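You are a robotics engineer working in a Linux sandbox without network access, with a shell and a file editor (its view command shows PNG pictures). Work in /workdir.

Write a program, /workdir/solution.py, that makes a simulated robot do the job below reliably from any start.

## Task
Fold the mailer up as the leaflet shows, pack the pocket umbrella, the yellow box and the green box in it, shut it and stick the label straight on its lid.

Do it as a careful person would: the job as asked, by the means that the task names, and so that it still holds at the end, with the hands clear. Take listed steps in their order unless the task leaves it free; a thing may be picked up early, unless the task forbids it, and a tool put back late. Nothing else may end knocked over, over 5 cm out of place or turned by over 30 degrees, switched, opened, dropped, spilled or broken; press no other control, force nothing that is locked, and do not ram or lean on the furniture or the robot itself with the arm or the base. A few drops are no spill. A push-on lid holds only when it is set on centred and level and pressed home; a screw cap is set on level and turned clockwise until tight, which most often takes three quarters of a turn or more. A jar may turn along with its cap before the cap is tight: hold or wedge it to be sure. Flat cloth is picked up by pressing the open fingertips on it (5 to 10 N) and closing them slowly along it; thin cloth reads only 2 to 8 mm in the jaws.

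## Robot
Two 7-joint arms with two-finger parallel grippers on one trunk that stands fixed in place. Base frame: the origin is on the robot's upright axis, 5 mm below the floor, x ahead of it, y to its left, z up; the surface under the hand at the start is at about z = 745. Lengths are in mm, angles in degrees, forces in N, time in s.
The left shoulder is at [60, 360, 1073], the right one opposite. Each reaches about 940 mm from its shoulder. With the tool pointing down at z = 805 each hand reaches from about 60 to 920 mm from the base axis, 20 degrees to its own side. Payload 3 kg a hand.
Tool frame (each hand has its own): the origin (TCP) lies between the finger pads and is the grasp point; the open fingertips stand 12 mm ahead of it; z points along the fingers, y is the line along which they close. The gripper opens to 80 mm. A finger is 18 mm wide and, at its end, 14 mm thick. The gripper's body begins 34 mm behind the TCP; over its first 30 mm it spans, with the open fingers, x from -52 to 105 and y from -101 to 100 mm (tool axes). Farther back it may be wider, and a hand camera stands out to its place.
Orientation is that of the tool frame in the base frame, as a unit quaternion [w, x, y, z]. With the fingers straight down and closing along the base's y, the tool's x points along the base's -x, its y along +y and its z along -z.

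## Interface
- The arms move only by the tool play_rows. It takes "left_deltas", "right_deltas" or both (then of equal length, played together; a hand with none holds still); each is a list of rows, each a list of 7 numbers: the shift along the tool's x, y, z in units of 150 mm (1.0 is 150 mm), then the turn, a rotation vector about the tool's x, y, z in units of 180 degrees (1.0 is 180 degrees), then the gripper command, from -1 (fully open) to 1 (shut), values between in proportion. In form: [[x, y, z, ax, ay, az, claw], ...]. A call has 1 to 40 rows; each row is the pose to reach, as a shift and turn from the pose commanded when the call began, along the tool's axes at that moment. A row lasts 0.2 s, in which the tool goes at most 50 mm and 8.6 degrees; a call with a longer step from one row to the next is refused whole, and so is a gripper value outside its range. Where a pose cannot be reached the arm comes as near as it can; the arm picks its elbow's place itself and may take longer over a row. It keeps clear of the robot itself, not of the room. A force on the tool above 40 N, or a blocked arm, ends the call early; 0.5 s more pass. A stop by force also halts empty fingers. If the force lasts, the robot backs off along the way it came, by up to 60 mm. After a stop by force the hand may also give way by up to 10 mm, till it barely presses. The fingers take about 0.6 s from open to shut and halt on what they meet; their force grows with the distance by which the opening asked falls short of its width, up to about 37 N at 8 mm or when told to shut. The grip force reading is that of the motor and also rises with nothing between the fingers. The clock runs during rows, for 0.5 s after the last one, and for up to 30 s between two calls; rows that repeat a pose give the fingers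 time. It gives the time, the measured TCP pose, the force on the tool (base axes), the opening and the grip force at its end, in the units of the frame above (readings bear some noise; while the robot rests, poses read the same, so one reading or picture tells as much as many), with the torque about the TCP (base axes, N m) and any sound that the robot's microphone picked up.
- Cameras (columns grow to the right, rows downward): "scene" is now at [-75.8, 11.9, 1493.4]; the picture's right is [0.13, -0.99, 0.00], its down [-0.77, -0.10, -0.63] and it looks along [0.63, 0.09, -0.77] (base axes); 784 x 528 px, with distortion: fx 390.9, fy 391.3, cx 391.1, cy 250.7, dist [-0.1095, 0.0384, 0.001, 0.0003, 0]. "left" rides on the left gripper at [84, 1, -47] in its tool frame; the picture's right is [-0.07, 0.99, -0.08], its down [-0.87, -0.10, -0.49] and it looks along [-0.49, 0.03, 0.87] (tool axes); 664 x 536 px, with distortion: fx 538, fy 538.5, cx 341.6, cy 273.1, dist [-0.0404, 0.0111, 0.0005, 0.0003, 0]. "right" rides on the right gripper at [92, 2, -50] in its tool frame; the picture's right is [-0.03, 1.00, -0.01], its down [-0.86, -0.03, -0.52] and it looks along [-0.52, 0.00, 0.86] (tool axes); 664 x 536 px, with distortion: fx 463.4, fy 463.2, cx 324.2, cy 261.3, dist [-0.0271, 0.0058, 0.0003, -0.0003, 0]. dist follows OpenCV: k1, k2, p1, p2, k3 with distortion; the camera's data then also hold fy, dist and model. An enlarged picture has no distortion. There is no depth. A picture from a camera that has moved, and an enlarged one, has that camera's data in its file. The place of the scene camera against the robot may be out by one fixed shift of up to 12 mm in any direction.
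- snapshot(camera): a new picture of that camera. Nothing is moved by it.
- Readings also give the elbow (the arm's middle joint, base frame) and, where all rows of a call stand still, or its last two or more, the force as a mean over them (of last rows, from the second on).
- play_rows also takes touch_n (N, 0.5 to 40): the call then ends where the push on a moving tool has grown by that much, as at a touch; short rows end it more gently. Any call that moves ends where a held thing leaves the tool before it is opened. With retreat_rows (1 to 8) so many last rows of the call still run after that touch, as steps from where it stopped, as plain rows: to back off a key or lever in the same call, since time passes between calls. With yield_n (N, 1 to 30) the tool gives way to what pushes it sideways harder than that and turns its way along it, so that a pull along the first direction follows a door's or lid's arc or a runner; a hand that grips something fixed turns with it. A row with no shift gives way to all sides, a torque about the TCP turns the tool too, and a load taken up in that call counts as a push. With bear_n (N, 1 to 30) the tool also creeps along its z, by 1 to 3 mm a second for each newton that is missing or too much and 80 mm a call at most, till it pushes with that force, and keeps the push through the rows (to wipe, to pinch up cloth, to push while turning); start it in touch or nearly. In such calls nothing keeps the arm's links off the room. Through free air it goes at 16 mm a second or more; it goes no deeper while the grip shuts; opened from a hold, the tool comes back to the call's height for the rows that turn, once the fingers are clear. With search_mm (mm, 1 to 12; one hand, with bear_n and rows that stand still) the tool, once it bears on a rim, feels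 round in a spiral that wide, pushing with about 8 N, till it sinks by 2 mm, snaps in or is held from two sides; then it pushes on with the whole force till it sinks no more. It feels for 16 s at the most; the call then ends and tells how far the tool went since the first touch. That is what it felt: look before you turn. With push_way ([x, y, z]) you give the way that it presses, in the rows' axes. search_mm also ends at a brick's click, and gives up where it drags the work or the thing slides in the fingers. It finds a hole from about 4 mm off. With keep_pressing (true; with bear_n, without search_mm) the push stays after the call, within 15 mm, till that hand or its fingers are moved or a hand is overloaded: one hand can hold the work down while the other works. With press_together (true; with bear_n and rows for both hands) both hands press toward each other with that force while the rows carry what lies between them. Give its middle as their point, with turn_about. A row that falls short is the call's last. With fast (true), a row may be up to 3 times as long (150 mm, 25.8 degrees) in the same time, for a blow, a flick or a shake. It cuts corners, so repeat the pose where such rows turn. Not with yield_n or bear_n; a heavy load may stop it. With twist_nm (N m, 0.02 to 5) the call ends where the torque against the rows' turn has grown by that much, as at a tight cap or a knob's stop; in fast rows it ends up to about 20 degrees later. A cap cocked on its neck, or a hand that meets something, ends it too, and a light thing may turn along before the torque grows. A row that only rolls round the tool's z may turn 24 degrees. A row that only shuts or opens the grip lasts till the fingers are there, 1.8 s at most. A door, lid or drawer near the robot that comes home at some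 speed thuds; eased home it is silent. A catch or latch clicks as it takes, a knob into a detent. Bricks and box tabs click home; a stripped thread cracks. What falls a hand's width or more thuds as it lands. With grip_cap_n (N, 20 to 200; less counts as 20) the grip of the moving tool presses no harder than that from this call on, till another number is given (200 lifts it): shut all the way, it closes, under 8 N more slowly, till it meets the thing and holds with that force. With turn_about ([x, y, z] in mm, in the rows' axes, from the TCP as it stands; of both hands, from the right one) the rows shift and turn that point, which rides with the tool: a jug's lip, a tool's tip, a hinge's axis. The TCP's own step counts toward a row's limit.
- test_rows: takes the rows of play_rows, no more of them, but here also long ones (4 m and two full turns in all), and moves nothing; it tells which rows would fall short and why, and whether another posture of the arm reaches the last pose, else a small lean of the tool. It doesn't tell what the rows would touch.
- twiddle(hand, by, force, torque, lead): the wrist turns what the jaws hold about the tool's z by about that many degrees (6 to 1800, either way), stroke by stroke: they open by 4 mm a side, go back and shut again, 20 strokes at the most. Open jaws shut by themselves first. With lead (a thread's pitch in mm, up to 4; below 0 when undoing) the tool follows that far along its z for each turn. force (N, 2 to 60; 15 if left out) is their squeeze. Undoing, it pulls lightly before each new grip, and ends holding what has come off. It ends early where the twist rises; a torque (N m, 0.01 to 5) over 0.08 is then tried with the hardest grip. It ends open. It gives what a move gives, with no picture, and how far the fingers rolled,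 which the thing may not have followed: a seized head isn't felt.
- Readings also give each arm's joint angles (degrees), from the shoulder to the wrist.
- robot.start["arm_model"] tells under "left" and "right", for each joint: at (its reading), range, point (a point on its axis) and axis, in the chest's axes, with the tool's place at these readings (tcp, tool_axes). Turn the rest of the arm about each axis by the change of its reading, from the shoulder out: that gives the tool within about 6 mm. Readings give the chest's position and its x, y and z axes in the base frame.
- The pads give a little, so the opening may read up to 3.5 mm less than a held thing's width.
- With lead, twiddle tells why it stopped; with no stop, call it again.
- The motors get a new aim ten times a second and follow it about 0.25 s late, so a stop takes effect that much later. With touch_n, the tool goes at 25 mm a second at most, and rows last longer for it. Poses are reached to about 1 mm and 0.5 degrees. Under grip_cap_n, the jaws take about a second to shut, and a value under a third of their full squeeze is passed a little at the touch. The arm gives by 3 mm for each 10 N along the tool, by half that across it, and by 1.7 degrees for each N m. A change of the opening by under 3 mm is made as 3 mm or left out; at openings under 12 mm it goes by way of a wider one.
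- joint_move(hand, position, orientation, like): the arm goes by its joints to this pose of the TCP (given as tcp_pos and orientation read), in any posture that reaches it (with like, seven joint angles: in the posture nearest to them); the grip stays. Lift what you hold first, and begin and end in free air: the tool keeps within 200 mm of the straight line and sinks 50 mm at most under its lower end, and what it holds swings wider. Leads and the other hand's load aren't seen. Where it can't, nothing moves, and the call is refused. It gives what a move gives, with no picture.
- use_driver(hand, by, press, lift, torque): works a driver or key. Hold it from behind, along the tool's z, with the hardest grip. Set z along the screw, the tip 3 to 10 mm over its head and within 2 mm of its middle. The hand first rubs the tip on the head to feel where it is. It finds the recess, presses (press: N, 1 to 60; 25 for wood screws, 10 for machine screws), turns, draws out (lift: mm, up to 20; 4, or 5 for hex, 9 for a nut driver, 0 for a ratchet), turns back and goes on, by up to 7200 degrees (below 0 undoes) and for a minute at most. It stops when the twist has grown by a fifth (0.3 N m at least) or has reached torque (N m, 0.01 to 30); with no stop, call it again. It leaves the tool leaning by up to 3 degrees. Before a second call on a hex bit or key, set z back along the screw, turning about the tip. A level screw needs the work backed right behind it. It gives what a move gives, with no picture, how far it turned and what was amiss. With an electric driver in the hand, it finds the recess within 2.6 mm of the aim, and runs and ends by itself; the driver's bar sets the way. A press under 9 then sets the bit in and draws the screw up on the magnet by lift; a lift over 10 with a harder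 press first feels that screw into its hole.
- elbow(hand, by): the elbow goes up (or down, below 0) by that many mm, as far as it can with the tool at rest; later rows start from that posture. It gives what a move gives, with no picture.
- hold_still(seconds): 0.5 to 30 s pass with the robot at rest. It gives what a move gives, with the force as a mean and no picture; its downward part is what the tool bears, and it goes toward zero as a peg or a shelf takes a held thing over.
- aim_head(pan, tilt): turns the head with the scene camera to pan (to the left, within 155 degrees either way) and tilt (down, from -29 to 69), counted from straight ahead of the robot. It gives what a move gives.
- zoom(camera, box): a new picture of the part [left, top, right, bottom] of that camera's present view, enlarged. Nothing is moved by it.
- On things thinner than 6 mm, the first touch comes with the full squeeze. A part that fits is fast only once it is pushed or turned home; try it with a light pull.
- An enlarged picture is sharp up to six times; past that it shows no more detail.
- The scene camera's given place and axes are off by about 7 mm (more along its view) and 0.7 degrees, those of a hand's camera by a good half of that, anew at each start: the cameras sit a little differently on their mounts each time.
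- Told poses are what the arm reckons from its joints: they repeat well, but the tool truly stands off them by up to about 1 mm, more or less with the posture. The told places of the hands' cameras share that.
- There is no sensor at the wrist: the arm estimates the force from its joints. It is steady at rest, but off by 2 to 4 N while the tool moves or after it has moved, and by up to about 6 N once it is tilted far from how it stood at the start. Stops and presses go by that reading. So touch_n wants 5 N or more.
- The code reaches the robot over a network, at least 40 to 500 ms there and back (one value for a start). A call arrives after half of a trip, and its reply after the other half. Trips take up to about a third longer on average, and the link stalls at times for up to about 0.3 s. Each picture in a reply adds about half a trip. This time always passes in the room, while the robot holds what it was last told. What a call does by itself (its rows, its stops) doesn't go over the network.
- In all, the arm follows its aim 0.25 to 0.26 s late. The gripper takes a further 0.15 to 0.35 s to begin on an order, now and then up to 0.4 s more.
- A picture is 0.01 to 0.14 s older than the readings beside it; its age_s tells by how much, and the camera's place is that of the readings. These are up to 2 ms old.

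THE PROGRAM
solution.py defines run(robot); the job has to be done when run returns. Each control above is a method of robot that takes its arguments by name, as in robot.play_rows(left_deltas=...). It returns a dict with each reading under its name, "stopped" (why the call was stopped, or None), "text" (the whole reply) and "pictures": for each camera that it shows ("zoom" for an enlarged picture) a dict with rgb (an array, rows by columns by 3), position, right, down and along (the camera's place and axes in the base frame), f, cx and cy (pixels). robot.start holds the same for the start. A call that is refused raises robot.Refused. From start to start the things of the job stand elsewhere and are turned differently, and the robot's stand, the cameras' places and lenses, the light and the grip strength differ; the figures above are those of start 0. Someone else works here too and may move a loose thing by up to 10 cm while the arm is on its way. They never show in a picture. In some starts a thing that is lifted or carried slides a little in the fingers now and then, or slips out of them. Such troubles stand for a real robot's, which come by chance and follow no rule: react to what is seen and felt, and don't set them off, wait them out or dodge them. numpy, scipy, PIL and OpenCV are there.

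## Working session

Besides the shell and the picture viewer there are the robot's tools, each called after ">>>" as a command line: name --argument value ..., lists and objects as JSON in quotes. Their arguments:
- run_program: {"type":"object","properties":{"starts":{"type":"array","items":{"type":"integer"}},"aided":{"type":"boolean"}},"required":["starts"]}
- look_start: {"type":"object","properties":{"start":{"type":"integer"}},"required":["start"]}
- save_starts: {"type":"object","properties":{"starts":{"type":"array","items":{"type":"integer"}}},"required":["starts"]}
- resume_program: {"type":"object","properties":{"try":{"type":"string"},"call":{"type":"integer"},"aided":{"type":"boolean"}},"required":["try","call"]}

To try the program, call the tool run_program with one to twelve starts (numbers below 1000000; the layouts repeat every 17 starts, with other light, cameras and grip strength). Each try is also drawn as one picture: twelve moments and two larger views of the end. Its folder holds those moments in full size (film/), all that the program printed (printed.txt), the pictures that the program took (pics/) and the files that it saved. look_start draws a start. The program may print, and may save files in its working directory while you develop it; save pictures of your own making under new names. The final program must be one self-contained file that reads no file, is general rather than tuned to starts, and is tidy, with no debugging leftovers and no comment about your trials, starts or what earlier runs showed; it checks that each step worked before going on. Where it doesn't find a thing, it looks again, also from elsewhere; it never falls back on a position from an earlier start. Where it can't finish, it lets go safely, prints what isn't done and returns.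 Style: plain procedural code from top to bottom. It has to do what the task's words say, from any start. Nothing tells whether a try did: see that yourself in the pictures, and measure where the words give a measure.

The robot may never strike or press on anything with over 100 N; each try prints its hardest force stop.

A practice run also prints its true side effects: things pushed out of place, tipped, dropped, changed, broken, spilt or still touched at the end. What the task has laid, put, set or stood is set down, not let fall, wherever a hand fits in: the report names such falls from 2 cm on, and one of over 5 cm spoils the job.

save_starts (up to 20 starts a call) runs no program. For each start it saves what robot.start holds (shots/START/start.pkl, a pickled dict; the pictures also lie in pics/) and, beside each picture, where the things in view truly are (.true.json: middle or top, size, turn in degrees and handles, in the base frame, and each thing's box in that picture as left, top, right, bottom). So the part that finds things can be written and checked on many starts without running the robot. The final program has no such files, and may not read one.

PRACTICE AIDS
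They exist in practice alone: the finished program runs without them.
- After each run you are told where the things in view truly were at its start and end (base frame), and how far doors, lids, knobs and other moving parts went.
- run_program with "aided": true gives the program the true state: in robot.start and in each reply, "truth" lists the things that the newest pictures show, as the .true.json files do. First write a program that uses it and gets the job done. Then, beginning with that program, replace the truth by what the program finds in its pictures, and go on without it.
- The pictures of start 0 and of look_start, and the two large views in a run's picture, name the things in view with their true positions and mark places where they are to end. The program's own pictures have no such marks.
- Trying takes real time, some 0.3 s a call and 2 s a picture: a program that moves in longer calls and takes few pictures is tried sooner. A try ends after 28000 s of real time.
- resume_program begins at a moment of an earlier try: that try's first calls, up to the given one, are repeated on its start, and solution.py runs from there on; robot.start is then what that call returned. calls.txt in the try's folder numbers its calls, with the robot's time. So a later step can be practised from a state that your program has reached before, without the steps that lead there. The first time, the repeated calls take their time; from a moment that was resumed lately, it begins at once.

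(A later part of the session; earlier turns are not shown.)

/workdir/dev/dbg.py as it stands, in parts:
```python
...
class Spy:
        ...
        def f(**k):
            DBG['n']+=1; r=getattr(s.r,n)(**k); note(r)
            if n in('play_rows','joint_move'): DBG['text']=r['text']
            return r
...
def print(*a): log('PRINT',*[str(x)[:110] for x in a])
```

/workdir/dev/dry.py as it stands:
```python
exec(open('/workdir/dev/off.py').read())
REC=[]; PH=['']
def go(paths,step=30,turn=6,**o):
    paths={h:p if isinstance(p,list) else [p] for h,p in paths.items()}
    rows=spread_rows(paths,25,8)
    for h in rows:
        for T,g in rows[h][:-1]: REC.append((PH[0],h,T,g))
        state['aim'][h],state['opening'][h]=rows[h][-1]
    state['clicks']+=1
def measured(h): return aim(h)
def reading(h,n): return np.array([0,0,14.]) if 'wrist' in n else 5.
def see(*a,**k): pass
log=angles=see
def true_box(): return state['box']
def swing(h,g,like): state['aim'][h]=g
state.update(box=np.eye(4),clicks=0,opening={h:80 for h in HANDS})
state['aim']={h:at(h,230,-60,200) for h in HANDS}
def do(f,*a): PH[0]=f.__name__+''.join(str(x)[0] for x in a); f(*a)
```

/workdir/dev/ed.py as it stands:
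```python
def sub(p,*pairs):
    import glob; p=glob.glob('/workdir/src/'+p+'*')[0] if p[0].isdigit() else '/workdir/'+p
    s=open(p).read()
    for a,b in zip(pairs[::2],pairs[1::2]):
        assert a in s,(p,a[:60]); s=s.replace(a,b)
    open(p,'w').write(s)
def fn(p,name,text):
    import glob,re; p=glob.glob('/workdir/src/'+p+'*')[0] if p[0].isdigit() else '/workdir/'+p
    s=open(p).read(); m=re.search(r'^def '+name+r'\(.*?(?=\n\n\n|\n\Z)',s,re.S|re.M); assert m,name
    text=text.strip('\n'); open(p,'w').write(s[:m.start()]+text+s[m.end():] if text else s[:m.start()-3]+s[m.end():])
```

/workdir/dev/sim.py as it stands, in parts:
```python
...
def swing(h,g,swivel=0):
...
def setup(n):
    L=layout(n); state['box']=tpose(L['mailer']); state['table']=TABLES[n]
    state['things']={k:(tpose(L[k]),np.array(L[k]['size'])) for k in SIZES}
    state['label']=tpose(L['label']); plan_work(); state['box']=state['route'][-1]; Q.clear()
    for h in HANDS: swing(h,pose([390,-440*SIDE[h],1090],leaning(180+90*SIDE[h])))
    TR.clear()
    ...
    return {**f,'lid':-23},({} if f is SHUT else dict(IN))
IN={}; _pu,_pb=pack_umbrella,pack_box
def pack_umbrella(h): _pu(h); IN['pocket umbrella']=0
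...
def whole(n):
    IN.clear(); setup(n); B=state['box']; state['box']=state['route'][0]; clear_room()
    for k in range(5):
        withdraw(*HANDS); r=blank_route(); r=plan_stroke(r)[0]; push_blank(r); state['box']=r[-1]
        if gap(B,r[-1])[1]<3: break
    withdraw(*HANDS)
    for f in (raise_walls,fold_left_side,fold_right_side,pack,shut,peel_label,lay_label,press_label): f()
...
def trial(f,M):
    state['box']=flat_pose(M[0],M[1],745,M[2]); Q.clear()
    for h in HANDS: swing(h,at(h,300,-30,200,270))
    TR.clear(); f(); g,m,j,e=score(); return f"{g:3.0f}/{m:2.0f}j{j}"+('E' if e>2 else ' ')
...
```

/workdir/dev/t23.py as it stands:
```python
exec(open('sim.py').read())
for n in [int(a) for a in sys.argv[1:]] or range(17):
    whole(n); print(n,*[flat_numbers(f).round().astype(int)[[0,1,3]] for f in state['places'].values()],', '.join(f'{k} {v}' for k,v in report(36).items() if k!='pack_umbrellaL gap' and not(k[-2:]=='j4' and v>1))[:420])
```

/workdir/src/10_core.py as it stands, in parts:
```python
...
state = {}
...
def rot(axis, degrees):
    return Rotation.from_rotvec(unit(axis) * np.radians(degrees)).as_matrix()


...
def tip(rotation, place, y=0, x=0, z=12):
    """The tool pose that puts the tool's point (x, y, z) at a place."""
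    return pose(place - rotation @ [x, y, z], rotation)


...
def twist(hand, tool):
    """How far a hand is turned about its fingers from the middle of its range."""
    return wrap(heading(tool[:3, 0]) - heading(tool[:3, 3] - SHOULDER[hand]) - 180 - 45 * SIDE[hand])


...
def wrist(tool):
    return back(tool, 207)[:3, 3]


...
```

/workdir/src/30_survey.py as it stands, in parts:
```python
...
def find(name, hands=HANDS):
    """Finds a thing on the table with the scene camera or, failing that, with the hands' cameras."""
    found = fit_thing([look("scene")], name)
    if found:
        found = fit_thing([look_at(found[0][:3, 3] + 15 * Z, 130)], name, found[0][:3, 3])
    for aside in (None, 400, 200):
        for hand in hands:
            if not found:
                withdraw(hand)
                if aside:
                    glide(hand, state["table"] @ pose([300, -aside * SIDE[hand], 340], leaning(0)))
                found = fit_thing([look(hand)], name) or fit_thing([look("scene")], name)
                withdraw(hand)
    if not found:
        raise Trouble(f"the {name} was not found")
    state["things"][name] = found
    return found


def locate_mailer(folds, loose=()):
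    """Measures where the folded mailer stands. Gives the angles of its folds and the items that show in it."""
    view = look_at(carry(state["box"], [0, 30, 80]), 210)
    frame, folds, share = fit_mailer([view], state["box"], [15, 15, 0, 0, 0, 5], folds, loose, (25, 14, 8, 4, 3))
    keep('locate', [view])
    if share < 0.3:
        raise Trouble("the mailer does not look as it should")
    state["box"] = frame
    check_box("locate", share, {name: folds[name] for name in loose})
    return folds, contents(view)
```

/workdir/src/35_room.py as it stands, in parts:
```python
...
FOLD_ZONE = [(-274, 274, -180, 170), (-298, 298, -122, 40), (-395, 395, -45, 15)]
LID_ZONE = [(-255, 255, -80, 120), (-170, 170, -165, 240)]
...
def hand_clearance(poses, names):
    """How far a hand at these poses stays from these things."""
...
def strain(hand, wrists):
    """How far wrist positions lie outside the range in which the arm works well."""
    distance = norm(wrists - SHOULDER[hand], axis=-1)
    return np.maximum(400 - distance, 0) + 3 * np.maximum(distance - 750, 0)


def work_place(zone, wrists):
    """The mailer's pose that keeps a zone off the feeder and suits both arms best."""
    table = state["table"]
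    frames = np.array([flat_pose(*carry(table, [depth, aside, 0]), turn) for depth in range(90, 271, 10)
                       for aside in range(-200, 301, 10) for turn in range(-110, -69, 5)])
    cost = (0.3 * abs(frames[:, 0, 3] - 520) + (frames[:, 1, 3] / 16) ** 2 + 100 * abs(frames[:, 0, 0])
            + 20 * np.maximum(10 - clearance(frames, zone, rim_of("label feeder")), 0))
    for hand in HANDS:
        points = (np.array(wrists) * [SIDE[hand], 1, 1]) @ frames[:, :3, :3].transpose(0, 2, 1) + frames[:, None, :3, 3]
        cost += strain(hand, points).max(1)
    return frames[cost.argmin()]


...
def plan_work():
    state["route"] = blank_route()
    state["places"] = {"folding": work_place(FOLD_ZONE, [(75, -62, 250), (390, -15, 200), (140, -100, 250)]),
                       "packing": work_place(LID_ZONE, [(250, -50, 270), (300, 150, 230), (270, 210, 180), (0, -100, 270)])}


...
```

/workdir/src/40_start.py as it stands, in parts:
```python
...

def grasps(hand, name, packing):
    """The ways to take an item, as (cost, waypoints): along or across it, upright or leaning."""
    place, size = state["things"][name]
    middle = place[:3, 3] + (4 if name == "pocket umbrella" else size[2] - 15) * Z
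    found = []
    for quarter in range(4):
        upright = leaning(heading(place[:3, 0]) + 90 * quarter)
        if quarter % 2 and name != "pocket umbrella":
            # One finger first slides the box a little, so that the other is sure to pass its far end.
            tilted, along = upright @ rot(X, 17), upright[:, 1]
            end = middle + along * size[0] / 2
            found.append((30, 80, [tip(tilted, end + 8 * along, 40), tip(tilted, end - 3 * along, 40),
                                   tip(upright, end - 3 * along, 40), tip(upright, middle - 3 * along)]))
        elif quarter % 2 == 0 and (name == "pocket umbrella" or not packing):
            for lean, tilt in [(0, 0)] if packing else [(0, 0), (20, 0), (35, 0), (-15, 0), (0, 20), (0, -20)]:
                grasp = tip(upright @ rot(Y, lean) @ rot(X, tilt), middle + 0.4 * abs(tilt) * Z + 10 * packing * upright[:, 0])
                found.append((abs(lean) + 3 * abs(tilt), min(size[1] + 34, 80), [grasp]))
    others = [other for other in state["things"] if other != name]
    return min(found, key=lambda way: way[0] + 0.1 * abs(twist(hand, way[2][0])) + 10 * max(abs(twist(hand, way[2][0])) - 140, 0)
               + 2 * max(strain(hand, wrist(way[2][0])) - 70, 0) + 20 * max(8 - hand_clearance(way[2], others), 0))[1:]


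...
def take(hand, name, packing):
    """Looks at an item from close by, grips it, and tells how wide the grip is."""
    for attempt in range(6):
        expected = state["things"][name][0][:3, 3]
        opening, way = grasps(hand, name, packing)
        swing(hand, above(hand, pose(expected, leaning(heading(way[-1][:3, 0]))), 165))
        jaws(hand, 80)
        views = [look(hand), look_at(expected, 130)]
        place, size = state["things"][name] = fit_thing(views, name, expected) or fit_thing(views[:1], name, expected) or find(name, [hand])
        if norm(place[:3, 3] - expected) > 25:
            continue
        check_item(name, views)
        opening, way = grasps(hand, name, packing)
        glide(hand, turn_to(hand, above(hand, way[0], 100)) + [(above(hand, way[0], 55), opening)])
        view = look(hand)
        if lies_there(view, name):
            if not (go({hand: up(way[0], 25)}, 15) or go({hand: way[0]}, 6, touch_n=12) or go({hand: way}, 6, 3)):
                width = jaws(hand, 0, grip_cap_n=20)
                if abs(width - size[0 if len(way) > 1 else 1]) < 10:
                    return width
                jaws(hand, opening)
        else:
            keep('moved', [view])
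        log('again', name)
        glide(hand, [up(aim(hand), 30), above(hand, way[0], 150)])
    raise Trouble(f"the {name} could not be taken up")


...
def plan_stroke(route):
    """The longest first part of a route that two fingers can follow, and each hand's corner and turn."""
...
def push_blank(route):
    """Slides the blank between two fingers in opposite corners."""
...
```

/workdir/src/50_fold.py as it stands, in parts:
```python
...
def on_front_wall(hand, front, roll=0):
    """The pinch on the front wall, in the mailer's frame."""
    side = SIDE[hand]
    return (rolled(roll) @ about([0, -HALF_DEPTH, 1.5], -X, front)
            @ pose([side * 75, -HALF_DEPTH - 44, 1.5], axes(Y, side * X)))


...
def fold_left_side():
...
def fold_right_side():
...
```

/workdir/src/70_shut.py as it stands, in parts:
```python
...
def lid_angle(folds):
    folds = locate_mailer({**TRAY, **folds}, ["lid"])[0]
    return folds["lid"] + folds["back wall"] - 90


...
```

```bash
cd /workdir/dev; cp -r ../src bak/src109; python3 - <<'E'
exec(open('/workdir/dev/ed.py').read())
sub('dev/sim.py',"IN={}; _pu","def lid_angle(f): return 47 if f['lid']>30 else -23\nIN={}; _pu","r=plan_stroke(r)[0]; push_blank(r)","push_blank(r); r=plan_stroke(r)[0]")
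E
(python3 t23.py 0 1 2 3 4 5 6 7 8 > o1 &  python3 t23.py 9 10 11 12 13 14 15 16 > o2; wait); cat o1 o2
```

```text
0 [526  54 -85] [503  26 -90] 
1 [519  29 -90] [516   9 -90] 
2 [ 514   38 -100] [525   8 -90] 
3 [529  79 -90] [521  58 -90] 
4 [518 100 -95] [518  80 -90] 
5 [518   0 -90] [518   0 -90] 
6 [522  48 -90] [517   7 -90] push_blankLR lj4 1, withdrawLR lj4 1
7 [524  24 -90] [524   4 -90] 
8 [518   6 -90] [519  -4 -90] takeR rj6 1, bringR rj6 1, bringR rerr -33, pack_boxR rj6 1, pack_boxR rerr -90
9 [544 163 -90] [ 483   94 -100] crease_flapR rj5 1, lower_by_wingsLR rj5 1
10 [526  38 -85] [522  -2 -90] takeR rj4 1, takeR rerr -6, parkR rj4 1, push_blankLR lj4 1, withdrawLR lj4 1, peel_labelR rj4 1, peel_labelR rerr -6, lay_labelR rj4 1, lay_labelR rerr -5
11 [ 493  209 -105] [497 159 -90] push_blankLR lj4 1, push_blankLR lerr -4, withdrawLR lj5 1, withdrawLR lerr -125, fold_earsL gap 30, fold_earsR rj6 1, fold_earsR rj5 1, fold_earsR rerr -97, fold_earsR gap 17, bringL lj4 1, bringL lerr -3, pack_boxL lj1 1
12 [523  45 -90] [521  -5 -90] 
13 [573   5 -90] [573  -5 -90] 
14 [518  57 -95] [524  -4 -90] 
15 [517   2 -90] [517   2 -90] 
16 [510  46 -90] [513  16 -90] 
```

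```bash
cd /workdir/dev; cat > t35.py <<'E'
exec(open('sim.py').read())
setup(0)
def fold():
    state['places']={'folding':state['box'],'packing':state['box']}; swing('right',state['box']@on_front_wall('right',90),-45); fold_left_side(); fold_right_side()
f=globals()[sys.argv[1]]
print('yaw',list(range(-105,-74,5)))
for x in (490,530):
  for y in (-40,40,100,160,210): print(x,y,*[trial(f,(x,y,a)) for a in range(-105,-74,5)])
E
(python3 t35.py fold > o1 &  python3 t35.py shut > o2; wait); cat o1 o2
```

```text
yaw [-105, -100, -95, -90, -85, -80, -75]
490 -40  40/ 5j4   40/ 8j4   40/ 8j4   38/ 9j4   34/10j4   29/12j4   23/ 9j4 
490 40  40/10j4   40/11j4   40/10j4   40/ 9j4   40/ 8j4   40/ 6j4   34/ 2j4 
490 100  40/10j4   40/ 8j4   40/ 6j4   40/ 5j4   38/ 4j4   37/ 3j4   36/ 1j4 
490 160  39/ 8j4   40/ 5j4   38/ 3j4   33/ 2j4   28/ 1j4   23/ 1j4   19/ 1j4 
490 210  17/ 1j5E  36/ 5j4   37/ 3j4   32/ 1j4   25/ 1j4   19/ 1j4   14/ 1j4 
530 -40  40/12j4   40/14j4   40/14j4   40/15j4   36/17j4   30/18j4   24/16j4 
530 40  40/16j4   40/18j4   40/16j4   40/15j4   40/14j4   40/14j4   35/11j4 
530 100  40/17j4   40/14j4   40/13j4   40/11j4   40/10j4   40/ 9j4   40/ 8j4 
530 160  40/15j4   40/12j4   40/10j4   40/ 8j4   40/ 7j4   40/ 5j4   40/ 5j4 
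530 210  32/15j4   38/12j4   40/10j4   40/ 7j4   40/ 6j4   36/ 4j4   32/ 3j4 
yaw [-105, -100, -95, -90, -85, -80, -75]
490 -40  54/ 1j7   53/ 1j6E  49/ 1j6E  44/ 1j6E  39/12j7   35/ 6j5   26/ 1j5 
490 40  47/ 1j5   46/ 6j5   45/14j5   44/17j4   42/12j4   41/ 8j4   11/ 1j5E
490 100  44/ 1j5E  43/ 1j5   42/ 7j5   41/15j5   40/12j4   39/ 7j4   16/ 1j5E
490 160  32/ 1j2E  40/ 1j5E  39/ 1j5   39/10j5   38/13j4   38/ 8j4   21/ 1j5E
490 210  25/ 1j2E  37/ 1j5E  38/ 1j5   37/ 6j5   37/14j4   37/11j4   12/ 1j5E
530 -40  59/11j6   58/14j7   52/16j7   47/19j7   41/19j5   35/10j5   30/ 2j5 
530 40  52/ 1j5   52/10j5   51/18j5   49/22j4   48/19j4   45/15j4   43/12j4 
530 100  31/ 1j5   48/ 3j5   47/11j5   46/20j5   45/19j4   43/15j4   42/10j4 
530 160  13/ 1j5E  32/ 1j5   45/ 6j5   44/14j5   43/20j4   42/16j4   41/11j4 
530 210   2/ 1j2E  18/ 1j5E  35/ 1j5   42/11j5   41/21j5   41/18j4   40/13j4 
```

```bash
cd /workdir/dev; python3 - <<'E'
exec(open('/workdir/dev/ed.py').read())
sub('35','def work_place(zone, wrists):','def work_place(zone, turns, wrists):','for turn in range(-110, -69, 5)]','for turn in turns]',
'work_place(FOLD_ZONE, [','work_place(FOLD_ZONE, (-100, -95, -90, -85), [','work_place(LID_ZONE, [','work_place(LID_ZONE, (-90, -85), [')
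E
(python3 t23.py 9 > o1 &  python3 t23.py 11 > o2; wait); cat o1 o2; python3 - <<'E'
import os; os.chdir('/workdir/dev')
exec(open('sim.py').read())
whole(8); T=list(TR); i=[k for k,t in enumerate(T) if t[0]=='takeR'][-1]
for t in T[i-22:i+25:2]: print(t[0],t[1]['right'].astype(int),G.fk('right',t[1]['right'])[0][:3,3].astype(int))
E
```

```text
9 [544 163 -90] [524 143 -90] takeR rj7 1, takeR rerr -3
11 [ 474  197 -100] [497 159 -90] push_blankLR lj4 1, push_blankLR lerr -4, withdrawLR lj5 1, withdrawLR lerr -125, fold_earsR gap 31, bringL lj4 1, bringL lerr -3, pack_boxL lj1 1
withdrawLR [ -13  -38    0  151    0   67 -103] [ 389 -439 1089]
swingL [ -13  -38    0  151    0   67 -103] [ 389 -439 1089]
swingL [ -13  -38    0  151    0   67 -103] [ 389 -439 1089]
swingR [-10 -27   0 154   0  52 -86] [ 422 -427 1013]
swingR [ -7 -15   0 158   0  38 -70] [ 434 -409  934]
takeR [ -9  -3   5 159 -19  29 -44] [ 425 -394  862]
takeR [-10   6   4 158 -28  21 -36] [ 425 -394  817]
takeR [ -1  11 -12 156 -74   4   3] [ 425 -394  797]
takeR [  -4   21   -7  145 -127    4   59] [ 425 -394  762]
takeR [  -4   22   -8  144 -126    3   57] [ 434 -400  762]
takeR [  28   37  -45  138 -106  -24   44] [ 437 -402  754]
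takeR [  27   42  -44  132 -115  -31   54] [ 434 -400  751]
bringR [  24   34  -40  129 -135  -32   73] [ 434 -400  793]
bringR [  31   34  -40  129 -136  -32   89] [ 434 -358  792]
bringR [  37   34  -40  129 -135  -32  103] [ 434 -316  792]
bringR [  44   35  -41  128 -133  -32  117] [ 434 -274  792]
bringR [  49   33  -43  128 -131  -32  118] [ 447 -245  809]
pack_boxR [  52   33  -44  128 -124  -32  118] [ 455 -206  815]
pack_boxR [  54   33  -41  128 -114  -32  118] [ 457 -155  811]
pack_boxR [  54   34  -38  128 -103  -32  118] [ 459 -103  809]
pack_boxR [ 53  35 -33 127 -92 -32 118] [462 -51 807]
pack_boxR [-16  42  53 124 -46  26  67] [491  24 836]
pack_boxR [-10  46  46 121 -51  23  70] [491  32 791]
pack_boxR [-10  46  46 121 -50  23  70] [491  32 791]
```

```bash
cd /workdir/dev; python3 - <<'E'
exec(open('/workdir/dev/ed.py').read())
sub('40','''            tilted, along = upright @ rot(X, 17), upright[:, 1]
            end = middle + along * size[0] / 2
            found.append((30, 80, [tip(tilted, end + 8 * along, 40), tip(tilted, end - 3 * along, 40),
                                   tip(upright, end - 3 * along, 40), tip(upright, middle - 3 * along)]))
''','''            for finger in (-40, 40):
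                tilted, along = upright @ rot(X, np.copysign(17, finger)), upright[:, 1] * np.sign(finger)
                end = middle + along * size[0] / 2
                found.append((30, 80, [tip(tilted, end + 8 * along, finger), tip(tilted, end - 3 * along, finger),
                                       tip(upright, end - 3 * along, finger), tip(upright, middle - 3 * along)]))
''','''    others = [other for other in state["things"] if other != name]
    return min(found, key=lambda way: way[0] + 0.1 * abs(twist(hand, way[2][0])) + 10 * max(abs(twist(hand, way[2][0])) - 140, 0)
               + 2 * max(strain(hand, wrist(way[2][0])) - 70, 0) + 20 * max(8 - hand_clearance(way[2], others), 0))[1:]
''','''    return found


def best_grasp(hand, name, packing):
    def cost(grasp):
        effort, _, way = grasp
        turned, strained = abs(twist(hand, way[0])), strain(hand, wrist(way[0]))
        room = hand_clearance(way, [other for other in state["things"] if other != name])
        return effort + 0.1 * turned + 10 * max(turned - 130, 0) + 0.1 * strained + 2 * max(strained - 70, 0) + 20 * max(8 - room, 0)

    return min(grasps(name, packing), key=cost)[1:]
''','def grasps(hand, name, packing):','def grasps(name, packing):','as (cost, waypoints)','as (effort, opening, waypoints)','= grasps(hand, name, packing)','= best_grasp(hand, name, packing)')
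E
(python3 t23.py 0 1 2 3 4 5 6 7 8 > o1 &  python3 t23.py 9 10 11 12 13 14 15 16 > o2; wait); cat o1 o2 | grep -v '] $'; ./mk e28
```

```text
6 [522  48 -90] [517   7 -90] push_blankLR lj4 1, withdrawLR lj4 1
10 [526  38 -85] [522  -2 -90] takeR rj4 1, takeR rerr -6, parkR rj4 1, push_blankLR lj4 1, withdrawLR lj4 1, peel_labelR rj4 1, peel_labelR rerr -6, lay_labelR rj4 1, lay_labelR rerr -5
11 [ 474  197 -100] [497 159 -90] push_blankLR lj4 1, push_blankLR lerr -4, withdrawLR lj5 1, withdrawLR lerr -125, fold_earsR gap 31, bringL lj4 1, bringL lerr -3, pack_boxL lj1 1
```

>>> run_program --starts '[9,10,11,3,6,7]' --aided true

```text
start 9: the program ran to its end; ended at 1306 s after 734 calls; force stops 0; side effects: none; picture: runs/110_start9/film.png
truly, at the start (base frame, mm): mailer middle [426.0, 68.0, 740.0], turned -72.0 degrees; pocket umbrella middle [650.0, 374.0, 751.0], turned -84.0 degrees; mailer inside top [430.0, 69.0, 742.0], turned -72.0 degrees; yellow box middle [426.0, 417.0, 750.0], turned -126.0 degrees; green box middle [464.0, -199.0, 751.0], turned 44.0 degrees; label middle [628.0, -191.0, 814.0], turned -86.0 degrees; mailer left back ear middle [473.0, 216.0, 740.0], turned to 0.0 degrees (shut 90.0, open 0.0); mailer left wall top middle [376.0, 225.0, 740.0], turned to 0.0 degrees (shut 90.0, open 0.0); mailer left inner wall middle [367.0, 256.0, 740.0], turned to 0.0 degrees (shut 90.0, open 0.0); mailer left outer wall middle [386.0, 194.0, 740.0], turned to 0.0 degrees (shut 90.0, open 0.0); label feeder middle [666.0, -188.0, 776.0], turned -86.0 degrees; mailer left lid wing middle [564.0, 231.0, 740.0], turned to 0.0 degrees (shut 90.0, open 0.0); mailer right inner wall middle [485.0, -119.0, 740.0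], turned to 0.0 degrees (shut 90.0, open 0.0); mailer right wall top middle [476.0, -89.0, 740.0], turned to 0.0 degrees (shut 90.0, open 0.0); mailer left front ear middle [303.0, 163.0, 740.0], turned to -0.0 degrees (shut 90.0, open 0.0); mailer back wall middle [513.0, 95.0, 740.0], turned to -0.0 degrees (shut 90.0, open 0.0)
truly, at the end (base frame, mm): mailer middle [515.0, 130.0, 740.0], turned -96.0 degrees; pocket umbrella middle [622.0, 522.0, 751.0], turned -84.0 degrees; mailer inside top [519.0, 129.0, 742.0], turned -96.0 degrees; yellow box middle [419.0, 530.0, 750.0], turned -126.0 degrees; green box middle [451.0, -351.0, 751.0], turned 44.0 degrees; label middle [628.0, -191.0, 814.0], turned -86.0 degrees; mailer left lid wing middle [588.0, 236.0, 859.0], turned to 0.1 degrees (shut 90.0, open 0.0); mailer left wall top middle [525.0, 229.0, 798.0], turned to 90.1 degrees (shut 90.0, open 0.0); mailer left front ear middle [490.0, 233.0, 768.0], turned to 89.5 degrees (shut 90.0, open 0.0); mailer tuck flap middle [578.0, 123.0, 943.0], turned to 0.4 degrees (shut 90.0, open 0.0); mailer left outer wall middle [525.0, 233.0, 769.0], turned to 89.5 degrees (shut 90.0, open 0.0); mailer left inner wall middle [524.0, 225.0, 770.0], turned to 89.2 degrees (shut 90.0, open 0.0); grease tin middle [340.0, -803.0, 870.0], turned 178.0 degrees; mailer lid middle [577.0, 124.0, 858.0], turned to -0.2 degrees (shut 90.0, open 0.0); mailer front wall middle [453.0, 136.0, 769.0], turned to 89.2 degrees (shut 90.0, open 0.0)
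truly, parts that move: mailer left back ear turns from 90 (shut) to 0 (open) degrees: 0 at the start, 0 to 158.4 on the way, 89.5 at the end; mailer left wall top turns from 90 (shut) to 0 (open) degrees: 0 at the start, 0 to 99.2 on the way, 90.1 at the end; mailer left inner wall turns from 90 (shut) to 0 (open) degrees: 0 at the start, 0 to 105.5 on the way, 89.2 at the end; mailer left outer wall turns from 90 (shut) to 0 (open) degrees: 0 at the start, 0 to 90.5 on the way, 89.5 at the end; mailer left lid wing turns from 90 (shut) to 0 (open) degrees: 0 at the start, 0 to 0.1 on the way, 0.1 at the end; mailer right inner wall turns from 90 (shut) to 0 (open) degrees: 0 at the start, 0 to 108.3 on the way, 89.7 at the end; mailer right wall top turns from 90 (shut) to 0 (open) degrees: 0 at the start, 0 to 99.4 on the way, 89.6 at the end; mailer left front ear turns from 90 (shut) to 0 (open) degrees: -0 at the start, -0 to 155 on the way, 89.5 at the end

start 10: the program ran to its end; ended at 402 s after 231 calls; force stops 1, the hardest at 149 N; side effects: um box front is still touched; picture: runs/110_start10/film.png
truly, at the start (base frame, mm): mailer middle [406.0, 46.0, 748.0], turned -75.0 degrees; pocket umbrella middle [410.0, 414.0, 760.0], turned -107.0 degrees; mailer inside top [410.0, 47.0, 750.0], turned -75.0 degrees; yellow box middle [516.0, 348.0, 758.0], turned 144.0 degrees; green box middle [302.0, -269.0, 759.0], turned -22.0 degrees; label middle [381.0, -331.0, 822.0], turned -113.0 degrees; label feeder middle [416.0, -346.0, 784.0], turned -113.0 degrees; mailer right inner wall middle [458.0, -143.0, 748.0], turned to 0.0 degrees (shut 90.0, open 0.0); mailer right back ear middle [526.0, -53.0, 748.0], turned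 to 0.0 degrees (shut 90.0, open 0.0); mailer right wall top middle [450.0, -113.0, 748.0], turned to 0.0 degrees (shut 90.0, open 0.0); mailer right lid wing middle [611.0, -15.0, 748.0], turned to 0.0 degrees (shut 90.0, open 0.0); mailer right outer wall middle [441.0, -81.0, 748.0], turned to 0.0 degrees (shut 90.0, open 0.0); mailer left lid wing middle [550.0, 204.0, 748.0], turned to 0.0 degrees (shut 90.0, open 0.0); leaflet middle [836.0, 6.0, 879.0], turned -97.0 degrees; mailer left back ear middle [458.0, 193.0, 748.0], turned to 0.0 degrees (shut 90.0, open 0.0); mailer left inner wall middle [354.0, 236.0, 748.0], turned to 0.0 degrees (shut 90.0, open 0.0)
truly, at the end (base frame, mm): mailer middle [529.0, 37.0, 749.0], turned -85.0 degrees; pocket umbrella middle [410.0, 414.0, 760.0], turned -107.0 degrees; mailer inside top [533.0, 38.0, 750.0], turned -85.0 degrees; yellow box middle [517.0, 348.0, 758.0], turned 144.0 degrees; green box middle [288.0, -312.0, 759.0], turned -18.0 degrees; label middle [381.0, -331.0, 822.0], turned -113.0 degrees; mailer right front ear middle [479.0, -95.0, 777.0], turned to 0.0 degrees (shut 90.0, open 0.0); mailer left inner wall middle [512.0, 233.0, 749.0], turned to 0.0 degrees (shut 90.0, open 0.0); mailer front wall middle [468.0, 32.0, 778.0], turned to 89.6 degrees (shut 90.0, open 0.0); mailer left wall top middle [514.0, 201.0, 749.0], turned to -0.0 degrees (shut 90.0, open 0.0); mailer right outer wall middle [541.0, -95.0, 749.0], turned to 0.3 degrees (shut 90.0, open 0.0); mailer left outer wall middle [517.0, 169.0, 749.0], turned to 0.0 degrees (shut 90.0, open 0.0); mailer right wall top middle [543.0, -127.0, 749.0], turned to 0.1 degrees (shut 90.0, open 0.0); mailer left front ear middle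 [485.0, 138.0, 777.0], turned to 81.1 degrees (shut 90.0, open 0.0); mailer right inner wall middle [546.0, -159.0, 749.0], turned to 0.0 degrees (shut 90.0, open 0.0); mailer left back ear middle [579.0, 145.0, 787.0], turned to 83.1 degrees (shut 90.0, open 0.0)
truly, parts that move: mailer right inner wall turns from 90 (shut) to 0 (open) degrees: 0 at the start, 0 to 0 on the way, 0 at the end; mailer right back ear turns from 90 (shut) to 0 (open) degrees: 0 at the start, 0 to 0.2 on the way, 0.1 at the end; mailer right wall top turns from 90 (shut) to 0 (open) degrees: 0 at the start, 0 to 0.1 on the way, 0.1 at the end; mailer right lid wing turns from 90 (shut) to 0 (open) degrees: 0 at the start, 0 to 0.3 on the way, 0.3 at the end; mailer right outer wall turns from 90 (shut) to 0 (open) degrees: 0 at the start, -0.2 to 0.5 on the way, 0.3 at the end; mailer left lid wing turns from 90 (shut) to 0 (open) degrees: 0 at the start, 0 to 0.3 on the way, 0.3 at the end; mailer left back ear turns from 90 (shut) to 0 (open) degrees: 0 at the start, 0 to 156.8 on the way, 83.1 at the end; mailer left inner wall turns from 90 (shut) to 0 (open) degrees: 0 at the start, 0 to 0 on the way, 0 at the end

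start 11: the program ran to its end; ended at 341 s after 156 calls; force stops 0; side effects: um box front is still touched; um box left back ear is still touched; picture: runs/110_start11/film.png
truly, at the start (base frame, mm): mailer middle [467.0, 166.0, 743.0], turned -2.0 degrees; pocket umbrella middle [528.0, 591.0, 754.0], turned 119.0 degrees; mailer inside top [467.0, 170.0, 744.0], turned -2.0 degrees; green box middle [323.0, -83.0, 753.0], turned -81.0 degrees; label middle [490.0, -182.0, 816.0], turned -85.0 degrees; mailer front wall middle [464.0, 76.0, 743.0], turned to 0.0 degrees (shut 90.0, open 0.0); mailer tuck flap middle [476.0, 431.0, 743.0], turned to -0.0 degrees (shut 90.0, open 0.0); mailer right front ear middle [591.0, 73.0, 743.0], turned to -0.0 degrees (shut 90.0, open 0.0); label feeder middle [527.0, -179.0, 779.0], turned -85.0 degrees; mailer lid middle [473.0, 346.0, 743.0], turned to -0.0 degrees (shut 90.0, open 0.0); mailer left front ear middle [337.0, 81.0, 743.0], turned to -0.0 degrees (shut 90.0, open 0.0); mailer left lid wing middle [360.0, 351.0, 743.0], turned to 0.0 degrees (shut 90.0, open 0.0); mailer right lid wing middle [587.0, 343.0, 743.0], turned to 0.0 degrees (shut 90.0, open 0.0); mailer right outer wall middle [600.0, 162.0, 743.0], turned to 0.0 degrees (shut 90.0, open 0.0); mailer right wall top middle [632.0, 161.0, 743.0], turned to 0.0 degrees (shut 90.0, open 0.0); mailer left outer wall middle [335.0, 171.0, 743.0], turned to 0.0 degrees (shut 90.0, open 0.0)
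truly, at the end (base frame, mm): mailer middle [474.0, 199.0, 743.0], turned -100.0 degrees; pocket umbrella middle [565.0, 648.0, 754.0], turned 119.0 degrees; mailer inside top [478.0, 198.0, 745.0], turned -100.0 degrees; yellow box middle [287.0, 550.0, 753.0], turned -53.0 degrees; green box middle [747.0, -191.0, 753.0], turned -80.0 degrees; label middle [490.0, -182.0, 816.0], turned -85.0 degrees; mailer left back ear middle [556.0, 262.0, 773.0], turned to 149.2 degrees (shut 90.0, open 0.0); mailer right front ear middle [391.0, 85.0, 771.0], turned to 0.0 degrees (shut 90.0, open 0.0); mailer front wall middle [413.0, 210.0, 772.0], turned to 89.3 degrees (shut 90.0, open 0.0); mailer left outer wall middle [498.0, 329.0, 743.0], turned to 0.0 degrees (shut 90.0, open 0.0); mailer back wall middle [554.0, 185.0, 765.0], turned to 48.6 degrees (shut 90.0, open 0.0); mailer right outer wall middle [451.0, 69.0, 743.0], turned to 0.6 degrees (shut 90.0, open 0.0); mailer left wall top middle [503.0, 361.0, 743.0], turned to -0.0 degrees (shut 90.0, open 0.0); mailer right wall top middle [445.0, 37.0, 744.0], turned to 0.0 degrees (shut 90.0, open 0.0); mailer left front ear middle [436.0, 335.0, 771.0], turned to 0.0 degrees (shut 90.0, open 0.0); mailer lid middle [612.0, 174.0, 831.0], turned to 0.0 degrees (shut 90.0, open 0.0)
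truly, parts that move: mailer front wall turns from 90 (shut) to 0 (open) degrees: 0 at the start, 0 to 89.6 on the way, 89.3 at the end; mailer tuck flap turns from 90 (shut) to 0 (open) degrees: -0 at the start, -0 to -0 on the way, 0 at the end; mailer right front ear turns from 90 (shut) to 0 (open) degrees: -0 at the start, -0 to 0.1 on the way, 0 at the end; mailer lid turns from 90 (shut) to 0 (open) degrees: -0 at the start, -0 to 2.5 on the way, 0 at the end; mailer left front ear turns from 90 (shut) to 0 (open) degrees: -0 at the start, -0 to -0 on the way, 0 at the end; mailer left lid wing turns from 90 (shut) to 0 (open) degrees: 0 at the start, 0 to 0.1 on the way, 0.1 at the end; mailer right lid wing turns from 90 (shut) to 0 (open) degrees: 0 at the start, 0 to 0.5 on the way, 0.5 at the end; mailer right outer wall turns from 90 (shut) to 0 (open) degrees: 0 at the start, -0.1 to 0.6 on the way, 0.6 at the end

start 3: the program ran to its end; ended at 761 s after 394 calls; force stops 0; side effects: none; picture: runs/110_start3/film.png
truly, at the start (base frame, mm): mailer middle [485.0, 46.0, 743.0], turned -107.0 degrees; pocket umbrella middle [605.0, 329.0, 754.0], turned -161.0 degrees; mailer inside top [489.0, 45.0, 744.0], turned -107.0 degrees; yellow box middle [603.0, 430.0, 753.0], turned -132.0 degrees; green box middle [474.0, -385.0, 754.0], turned 108.0 degrees; label middle [623.0, -274.0, 816.0], turned -108.0 degrees; mailer right back ear middle [534.0, -102.0, 743.0], turned to 0.0 degrees (shut 90.0, open 0.0); mailer right inner wall middle [429.0, -142.0, 743.0], turned to 0.0 degrees (shut 90.0, open 0.0); mailer left inner wall middle [542.0, 234.0, 743.0], turned to 0.0 degrees (shut 90.0, open 0.0); mailer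 right wall top middle [438.0, -112.0, 743.0], turned to 0.0 degrees (shut 90.0, open 0.0); mailer left wall top middle [533.0, 204.0, 743.0], turned to 0.0 degrees (shut 90.0, open 0.0); mailer right outer wall middle [447.0, -81.0, 743.0], turned to 0.0 degrees (shut 90.0, open 0.0); mailer left front ear middle [436.0, 193.0, 743.0], turned to -0.0 degrees (shut 90.0, open 0.0); mailer left outer wall middle [523.0, 173.0, 743.0], turned to 0.0 degrees (shut 90.0, open 0.0); mailer right lid wing middle [626.0, -115.0, 743.0], turned to 0.0 degrees (shut 90.0, open 0.0); label feeder middle [660.0, -286.0, 779.0], turned -108.0 degrees
truly, at the end (base frame, mm): mailer middle [518.0, 61.0, 743.0], turned -89.0 degrees; label middle [522.0, 36.0, 800.0], turned -88.0 degrees; mailer left wall top middle [516.0, 161.0, 801.0], turned to 90.1 degrees (shut 90.0, open 0.0); mailer left front ear middle [482.0, 160.0, 771.0], turned to 89.5 degrees (shut 90.0, open 0.0); mailer left outer wall middle [516.0, 164.0, 772.0], turned to 89.5 degrees (shut 90.0, open 0.0); mailer left lid wing middle [517.0, 153.0, 777.0], turned to 88.9 degrees (shut 90.0, open 0.0); label feeder middle [659.0, -286.0, 779.0], turned -108.0 degrees; mailer left inner wall middle [516.0, 157.0, 772.0], turned to 89.2 degrees (shut 90.0, open 0.0)
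truly, parts that move: mailer right back ear turns from 90 (shut) to 0 (open) degrees: 0 at the start, 0 to 157.9 on the way, 89.5 at the end; mailer right inner wall turns from 90 (shut) to 0 (open) degrees: 0 at the start, 0 to 107.3 on the way, 90 at the end; mailer left inner wall turns from 90 (shut) to 0 (open) degrees: 0 at the start, 0 to 104.6 on the way, 89.2 at the end; mailer right wall top turns from 90 (shut) to 0 (open) degrees: 0 at the start, 0 to 99.2 on the way, 89.3 at the end; mailer left wall top turns from 90 (shut) to 0 (open) degrees: 0 at the start, 0 to 98.9 on the way, 90.1 at the end; mailer right outer wall turns from 90 (shut) to 0 (open) degrees: 0 at the start, 0 to 90.5 on the way, 89.5 at the end; mailer left front ear turns from 90 (shut) to 0 (open) degrees: -0 at the start, -0 to 157.4 on the way, 89.5 at the end; mailer left outer wall turns from 90 (shut) to 0 (open) degrees: 0 at the start, 0 to 90.5 on the way, 89.5 at the end

start 6: the program ran to its end; ended at 338 s after 171 calls; force stops 1, the hardest at 44 N; side effects: um box left inner is still touched; um box right front ear is still touched; um box right back ear is still touched; picture: runs/110_start6/film.png
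truly, at the start (base frame, mm): mailer middle [528.0, -36.0, 751.0], turned -25.0 degrees; pocket umbrella middle [555.0, 336.0, 763.0], turned 100.0 degrees; mailer inside top [530.0, -33.0, 753.0], turned -25.0 degrees; yellow box middle [526.0, -251.0, 761.0], turned -72.0 degrees; green box middle [449.0, 327.0, 761.0], turned -53.0 degrees; label middle [624.0, -331.0, 825.0], turned -70.0 degrees; mailer front wall middle [490.0, -118.0, 751.0], turned to 0.0 degrees (shut 90.0, open 0.0); mailer right front ear middle [605.0, -171.0, 751.0], turned to -0.0 degrees (shut 90.0, open 0.0); label feeder middle [660.0, -318.0, 787.0], turned -70.0 degrees; mailer tuck flap middle [641.0, 203.0, 751.0], turned to -0.0 degrees (shut 90.0, open 0.0); mailer right outer wall middle [648.0, -93.0, 751.0], turned to 0.0 degrees (shut 90.0, open 0.0); mailer right wall top middle [677.0, -107.0, 751.0], turned to 0.0 degrees (shut 90.0, open 0.0); mailer left front ear middle [375.0, -63.0, 751.0], turned to -0.0 degrees (shut 90.0, open 0.0); mailer right inner wall middle [706.0, -120.0, 751.0], turned to 0.0 degrees (shut 90.0, open 0.0); mailer left lid wing middle [503.0, 176.0, 751.0], turned to 0.0 degrees (shut 90.0, open 0.0); mailer lid middle [605.0, 126.0, 751.0], turned to -0.0 degrees (shut 90.0, open 0.0)
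truly, at the end (base frame, mm): mailer middle [527.0, 35.0, 751.0], turned -91.0 degrees; pocket umbrella middle [579.0, 497.0, 763.0], turned 101.0 degrees; mailer inside top [531.0, 35.0, 753.0], turned -91.0 degrees; yellow box middle [452.0, -429.0, 761.0], turned -72.0 degrees; green box middle [442.0, 477.0, 761.0], turned -51.0 degrees; label middle [624.0, -331.0, 825.0], turned -70.0 degrees; mailer left inner wall middle [529.0, 163.0, 815.0], turned to 79.5 degrees (shut 90.0, open 0.0); mailer right front ear middle [484.0, -59.0, 784.0], turned to 100.9 degrees (shut 90.0, open 0.0); mailer left wall top middle [529.0, 183.0, 794.0], turned to 17.1 degrees (shut 90.0, open 0.0); mailer left outer wall middle [529.0, 160.0, 771.0], turned to 42.3 degrees (shut 90.0, open 0.0); mailer left front ear middle [488.0, 140.0, 784.0], turned to 80.2 degrees (shut 90.0, open 0.0); mailer right outer wall middle [524.0, -97.0, 751.0], turned to 0.1 degrees (shut 90.0, open 0.0); mailer left back ear middle [575.0, 139.0, 787.0], turned to 80.9 degrees (shut 90.0, open 0.0); mailer right wall top middle [524.0, -130.0, 752.0], turned to 1.0 degrees (shut 90.0, open 0.0); mailer right inner wall middle [523.0, -161.0, 752.0], turned to -0.0 degrees (shut 90.0, open 0.0); mailer front wall middle [460.0, 36.0, 780.0], turned to 78.5 degrees (shut 90.0, open 0.0)
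truly, parts that move: mailer front wall turns from 90 (shut) to 0 (open) degrees: 0 at the start, 0 to 90.1 on the way, 78.5 at the end; mailer right front ear turns from 90 (shut) to 0 (open) degrees: -0 at the start, -0 to 157.6 on the way, 100.9 at the end; mailer tuck flap turns from 90 (shut) to 0 (open) degrees: -0 at the start, -0 to 0.4 on the way, 0.4 at the end; mailer right outer wall turns from 90 (shut) to 0 (open) degrees: 0 at the start, -0.1 to 2.4 on the way, 0.1 at the end; mailer right wall top turns from 90 (shut) to 0 (open) degrees: 0 at the start, 0 to 2.9 on the way, 1 at the end; mailer left front ear turns from 90 (shut) to 0 (open) degrees: -0 at the start, -0 to 155.9 on the way, 80.2 at the end; mailer right inner wall turns from 90 (shut) to 0 (open) degrees: 0 at the start, 0 to 0 on the way, -0 at the end; mailer left lid wing turns from 90 (shut) to 0 (open) degrees: 0 at the start, 0 to 0.3 on the way, 0.3 at the end

start 7: the program ran to its end; ended at 809 s after 404 calls; force stops 0; side effects: none; picture: runs/110_start7/film.png
truly, at the start (base frame, mm): mailer middle [499.0, 30.0, 747.0], turned 42.0 degrees; pocket umbrella middle [570.0, 427.0, 759.0], turned -38.0 degrees; mailer inside top [496.0, 33.0, 749.0], turned 42.0 degrees; yellow box middle [635.0, 287.0, 757.0], turned -5.0 degrees; green box middle [442.0, -216.0, 758.0], turned 119.0 degrees; label middle [605.0, -327.0, 821.0], turned -119.0 degrees; mailer right lid wing middle [462.0, 240.0, 747.0], turned to 0.0 degrees (shut 90.0, open 0.0); mailer right back ear middle [534.0, 181.0, 747.0], turned to 0.0 degrees (shut 90.0, open 0.0); mailer right inner wall middle [645.0, 161.0, 747.0], turned to 0.0 degrees (shut 90.0, open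 0.0); mailer right wall top middle [622.0, 140.0, 747.0], turned to 0.0 degrees (shut 90.0, open 0.0); mailer left front ear middle [464.0, -121.0, 747.0], turned to -0.0 degrees (shut 90.0, open 0.0); mailer right outer wall middle [598.0, 118.0, 747.0], turned to 0.0 degrees (shut 90.0, open 0.0); mailer lid middle [379.0, 163.0, 747.0], turned to -0.0 degrees (shut 90.0, open 0.0); mailer tuck flap middle [322.0, 227.0, 747.0], turned to -0.0 degrees (shut 90.0, open 0.0); mailer back wall middle [438.0, 97.0, 747.0], turned to -0.0 degrees (shut 90.0, open 0.0); mailer front wall middle [559.0, -37.0, 747.0], turned to 0.0 degrees (shut 90.0, open 0.0)
truly, at the end (base frame, mm): mailer middle [521.0, 6.0, 747.0], turned -88.0 degrees; label middle [524.0, -19.0, 805.0], turned -87.0 degrees; label feeder middle [638.0, -346.0, 783.0], turned -119.0 degrees
truly, parts that move: mailer right lid wing turns from 90 (shut) to 0 (open) degrees: 0 at the start, 0 to 120.4 on the way, 88.9 at the end; mailer right back ear turns from 90 (shut) to 0 (open) degrees: 0 at the start, 0 to 155.1 on the way, 85.9 at the end; mailer right inner wall turns from 90 (shut) to 0 (open) degrees: 0 at the start, 0 to 108.9 on the way, 90 at the end; mailer right wall top turns from 90 (shut) to 0 (open) degrees: 0 at the start, 0 to 89.3 on the way, 89.3 at the end; mailer left front ear turns from 90 (shut) to 0 (open) degrees: -0 at the start, -0 to 157.3 on the way, 89.5 at the end; mailer right outer wall turns from 90 (shut) to 0 (open) degrees: 0 at the start, -0.2 to 89.5 on the way, 89.5 at the end; mailer lid turns from 90 (shut) to 0 (open) degrees: -0 at the start, -45.9 to 91.5 on the way, 91.5 at the end; mailer tuck flap turns from 90 (shut) to 0 (open) degrees: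 -0 at the start, -1.3 to 113.2 on the way, 88 at the end
```

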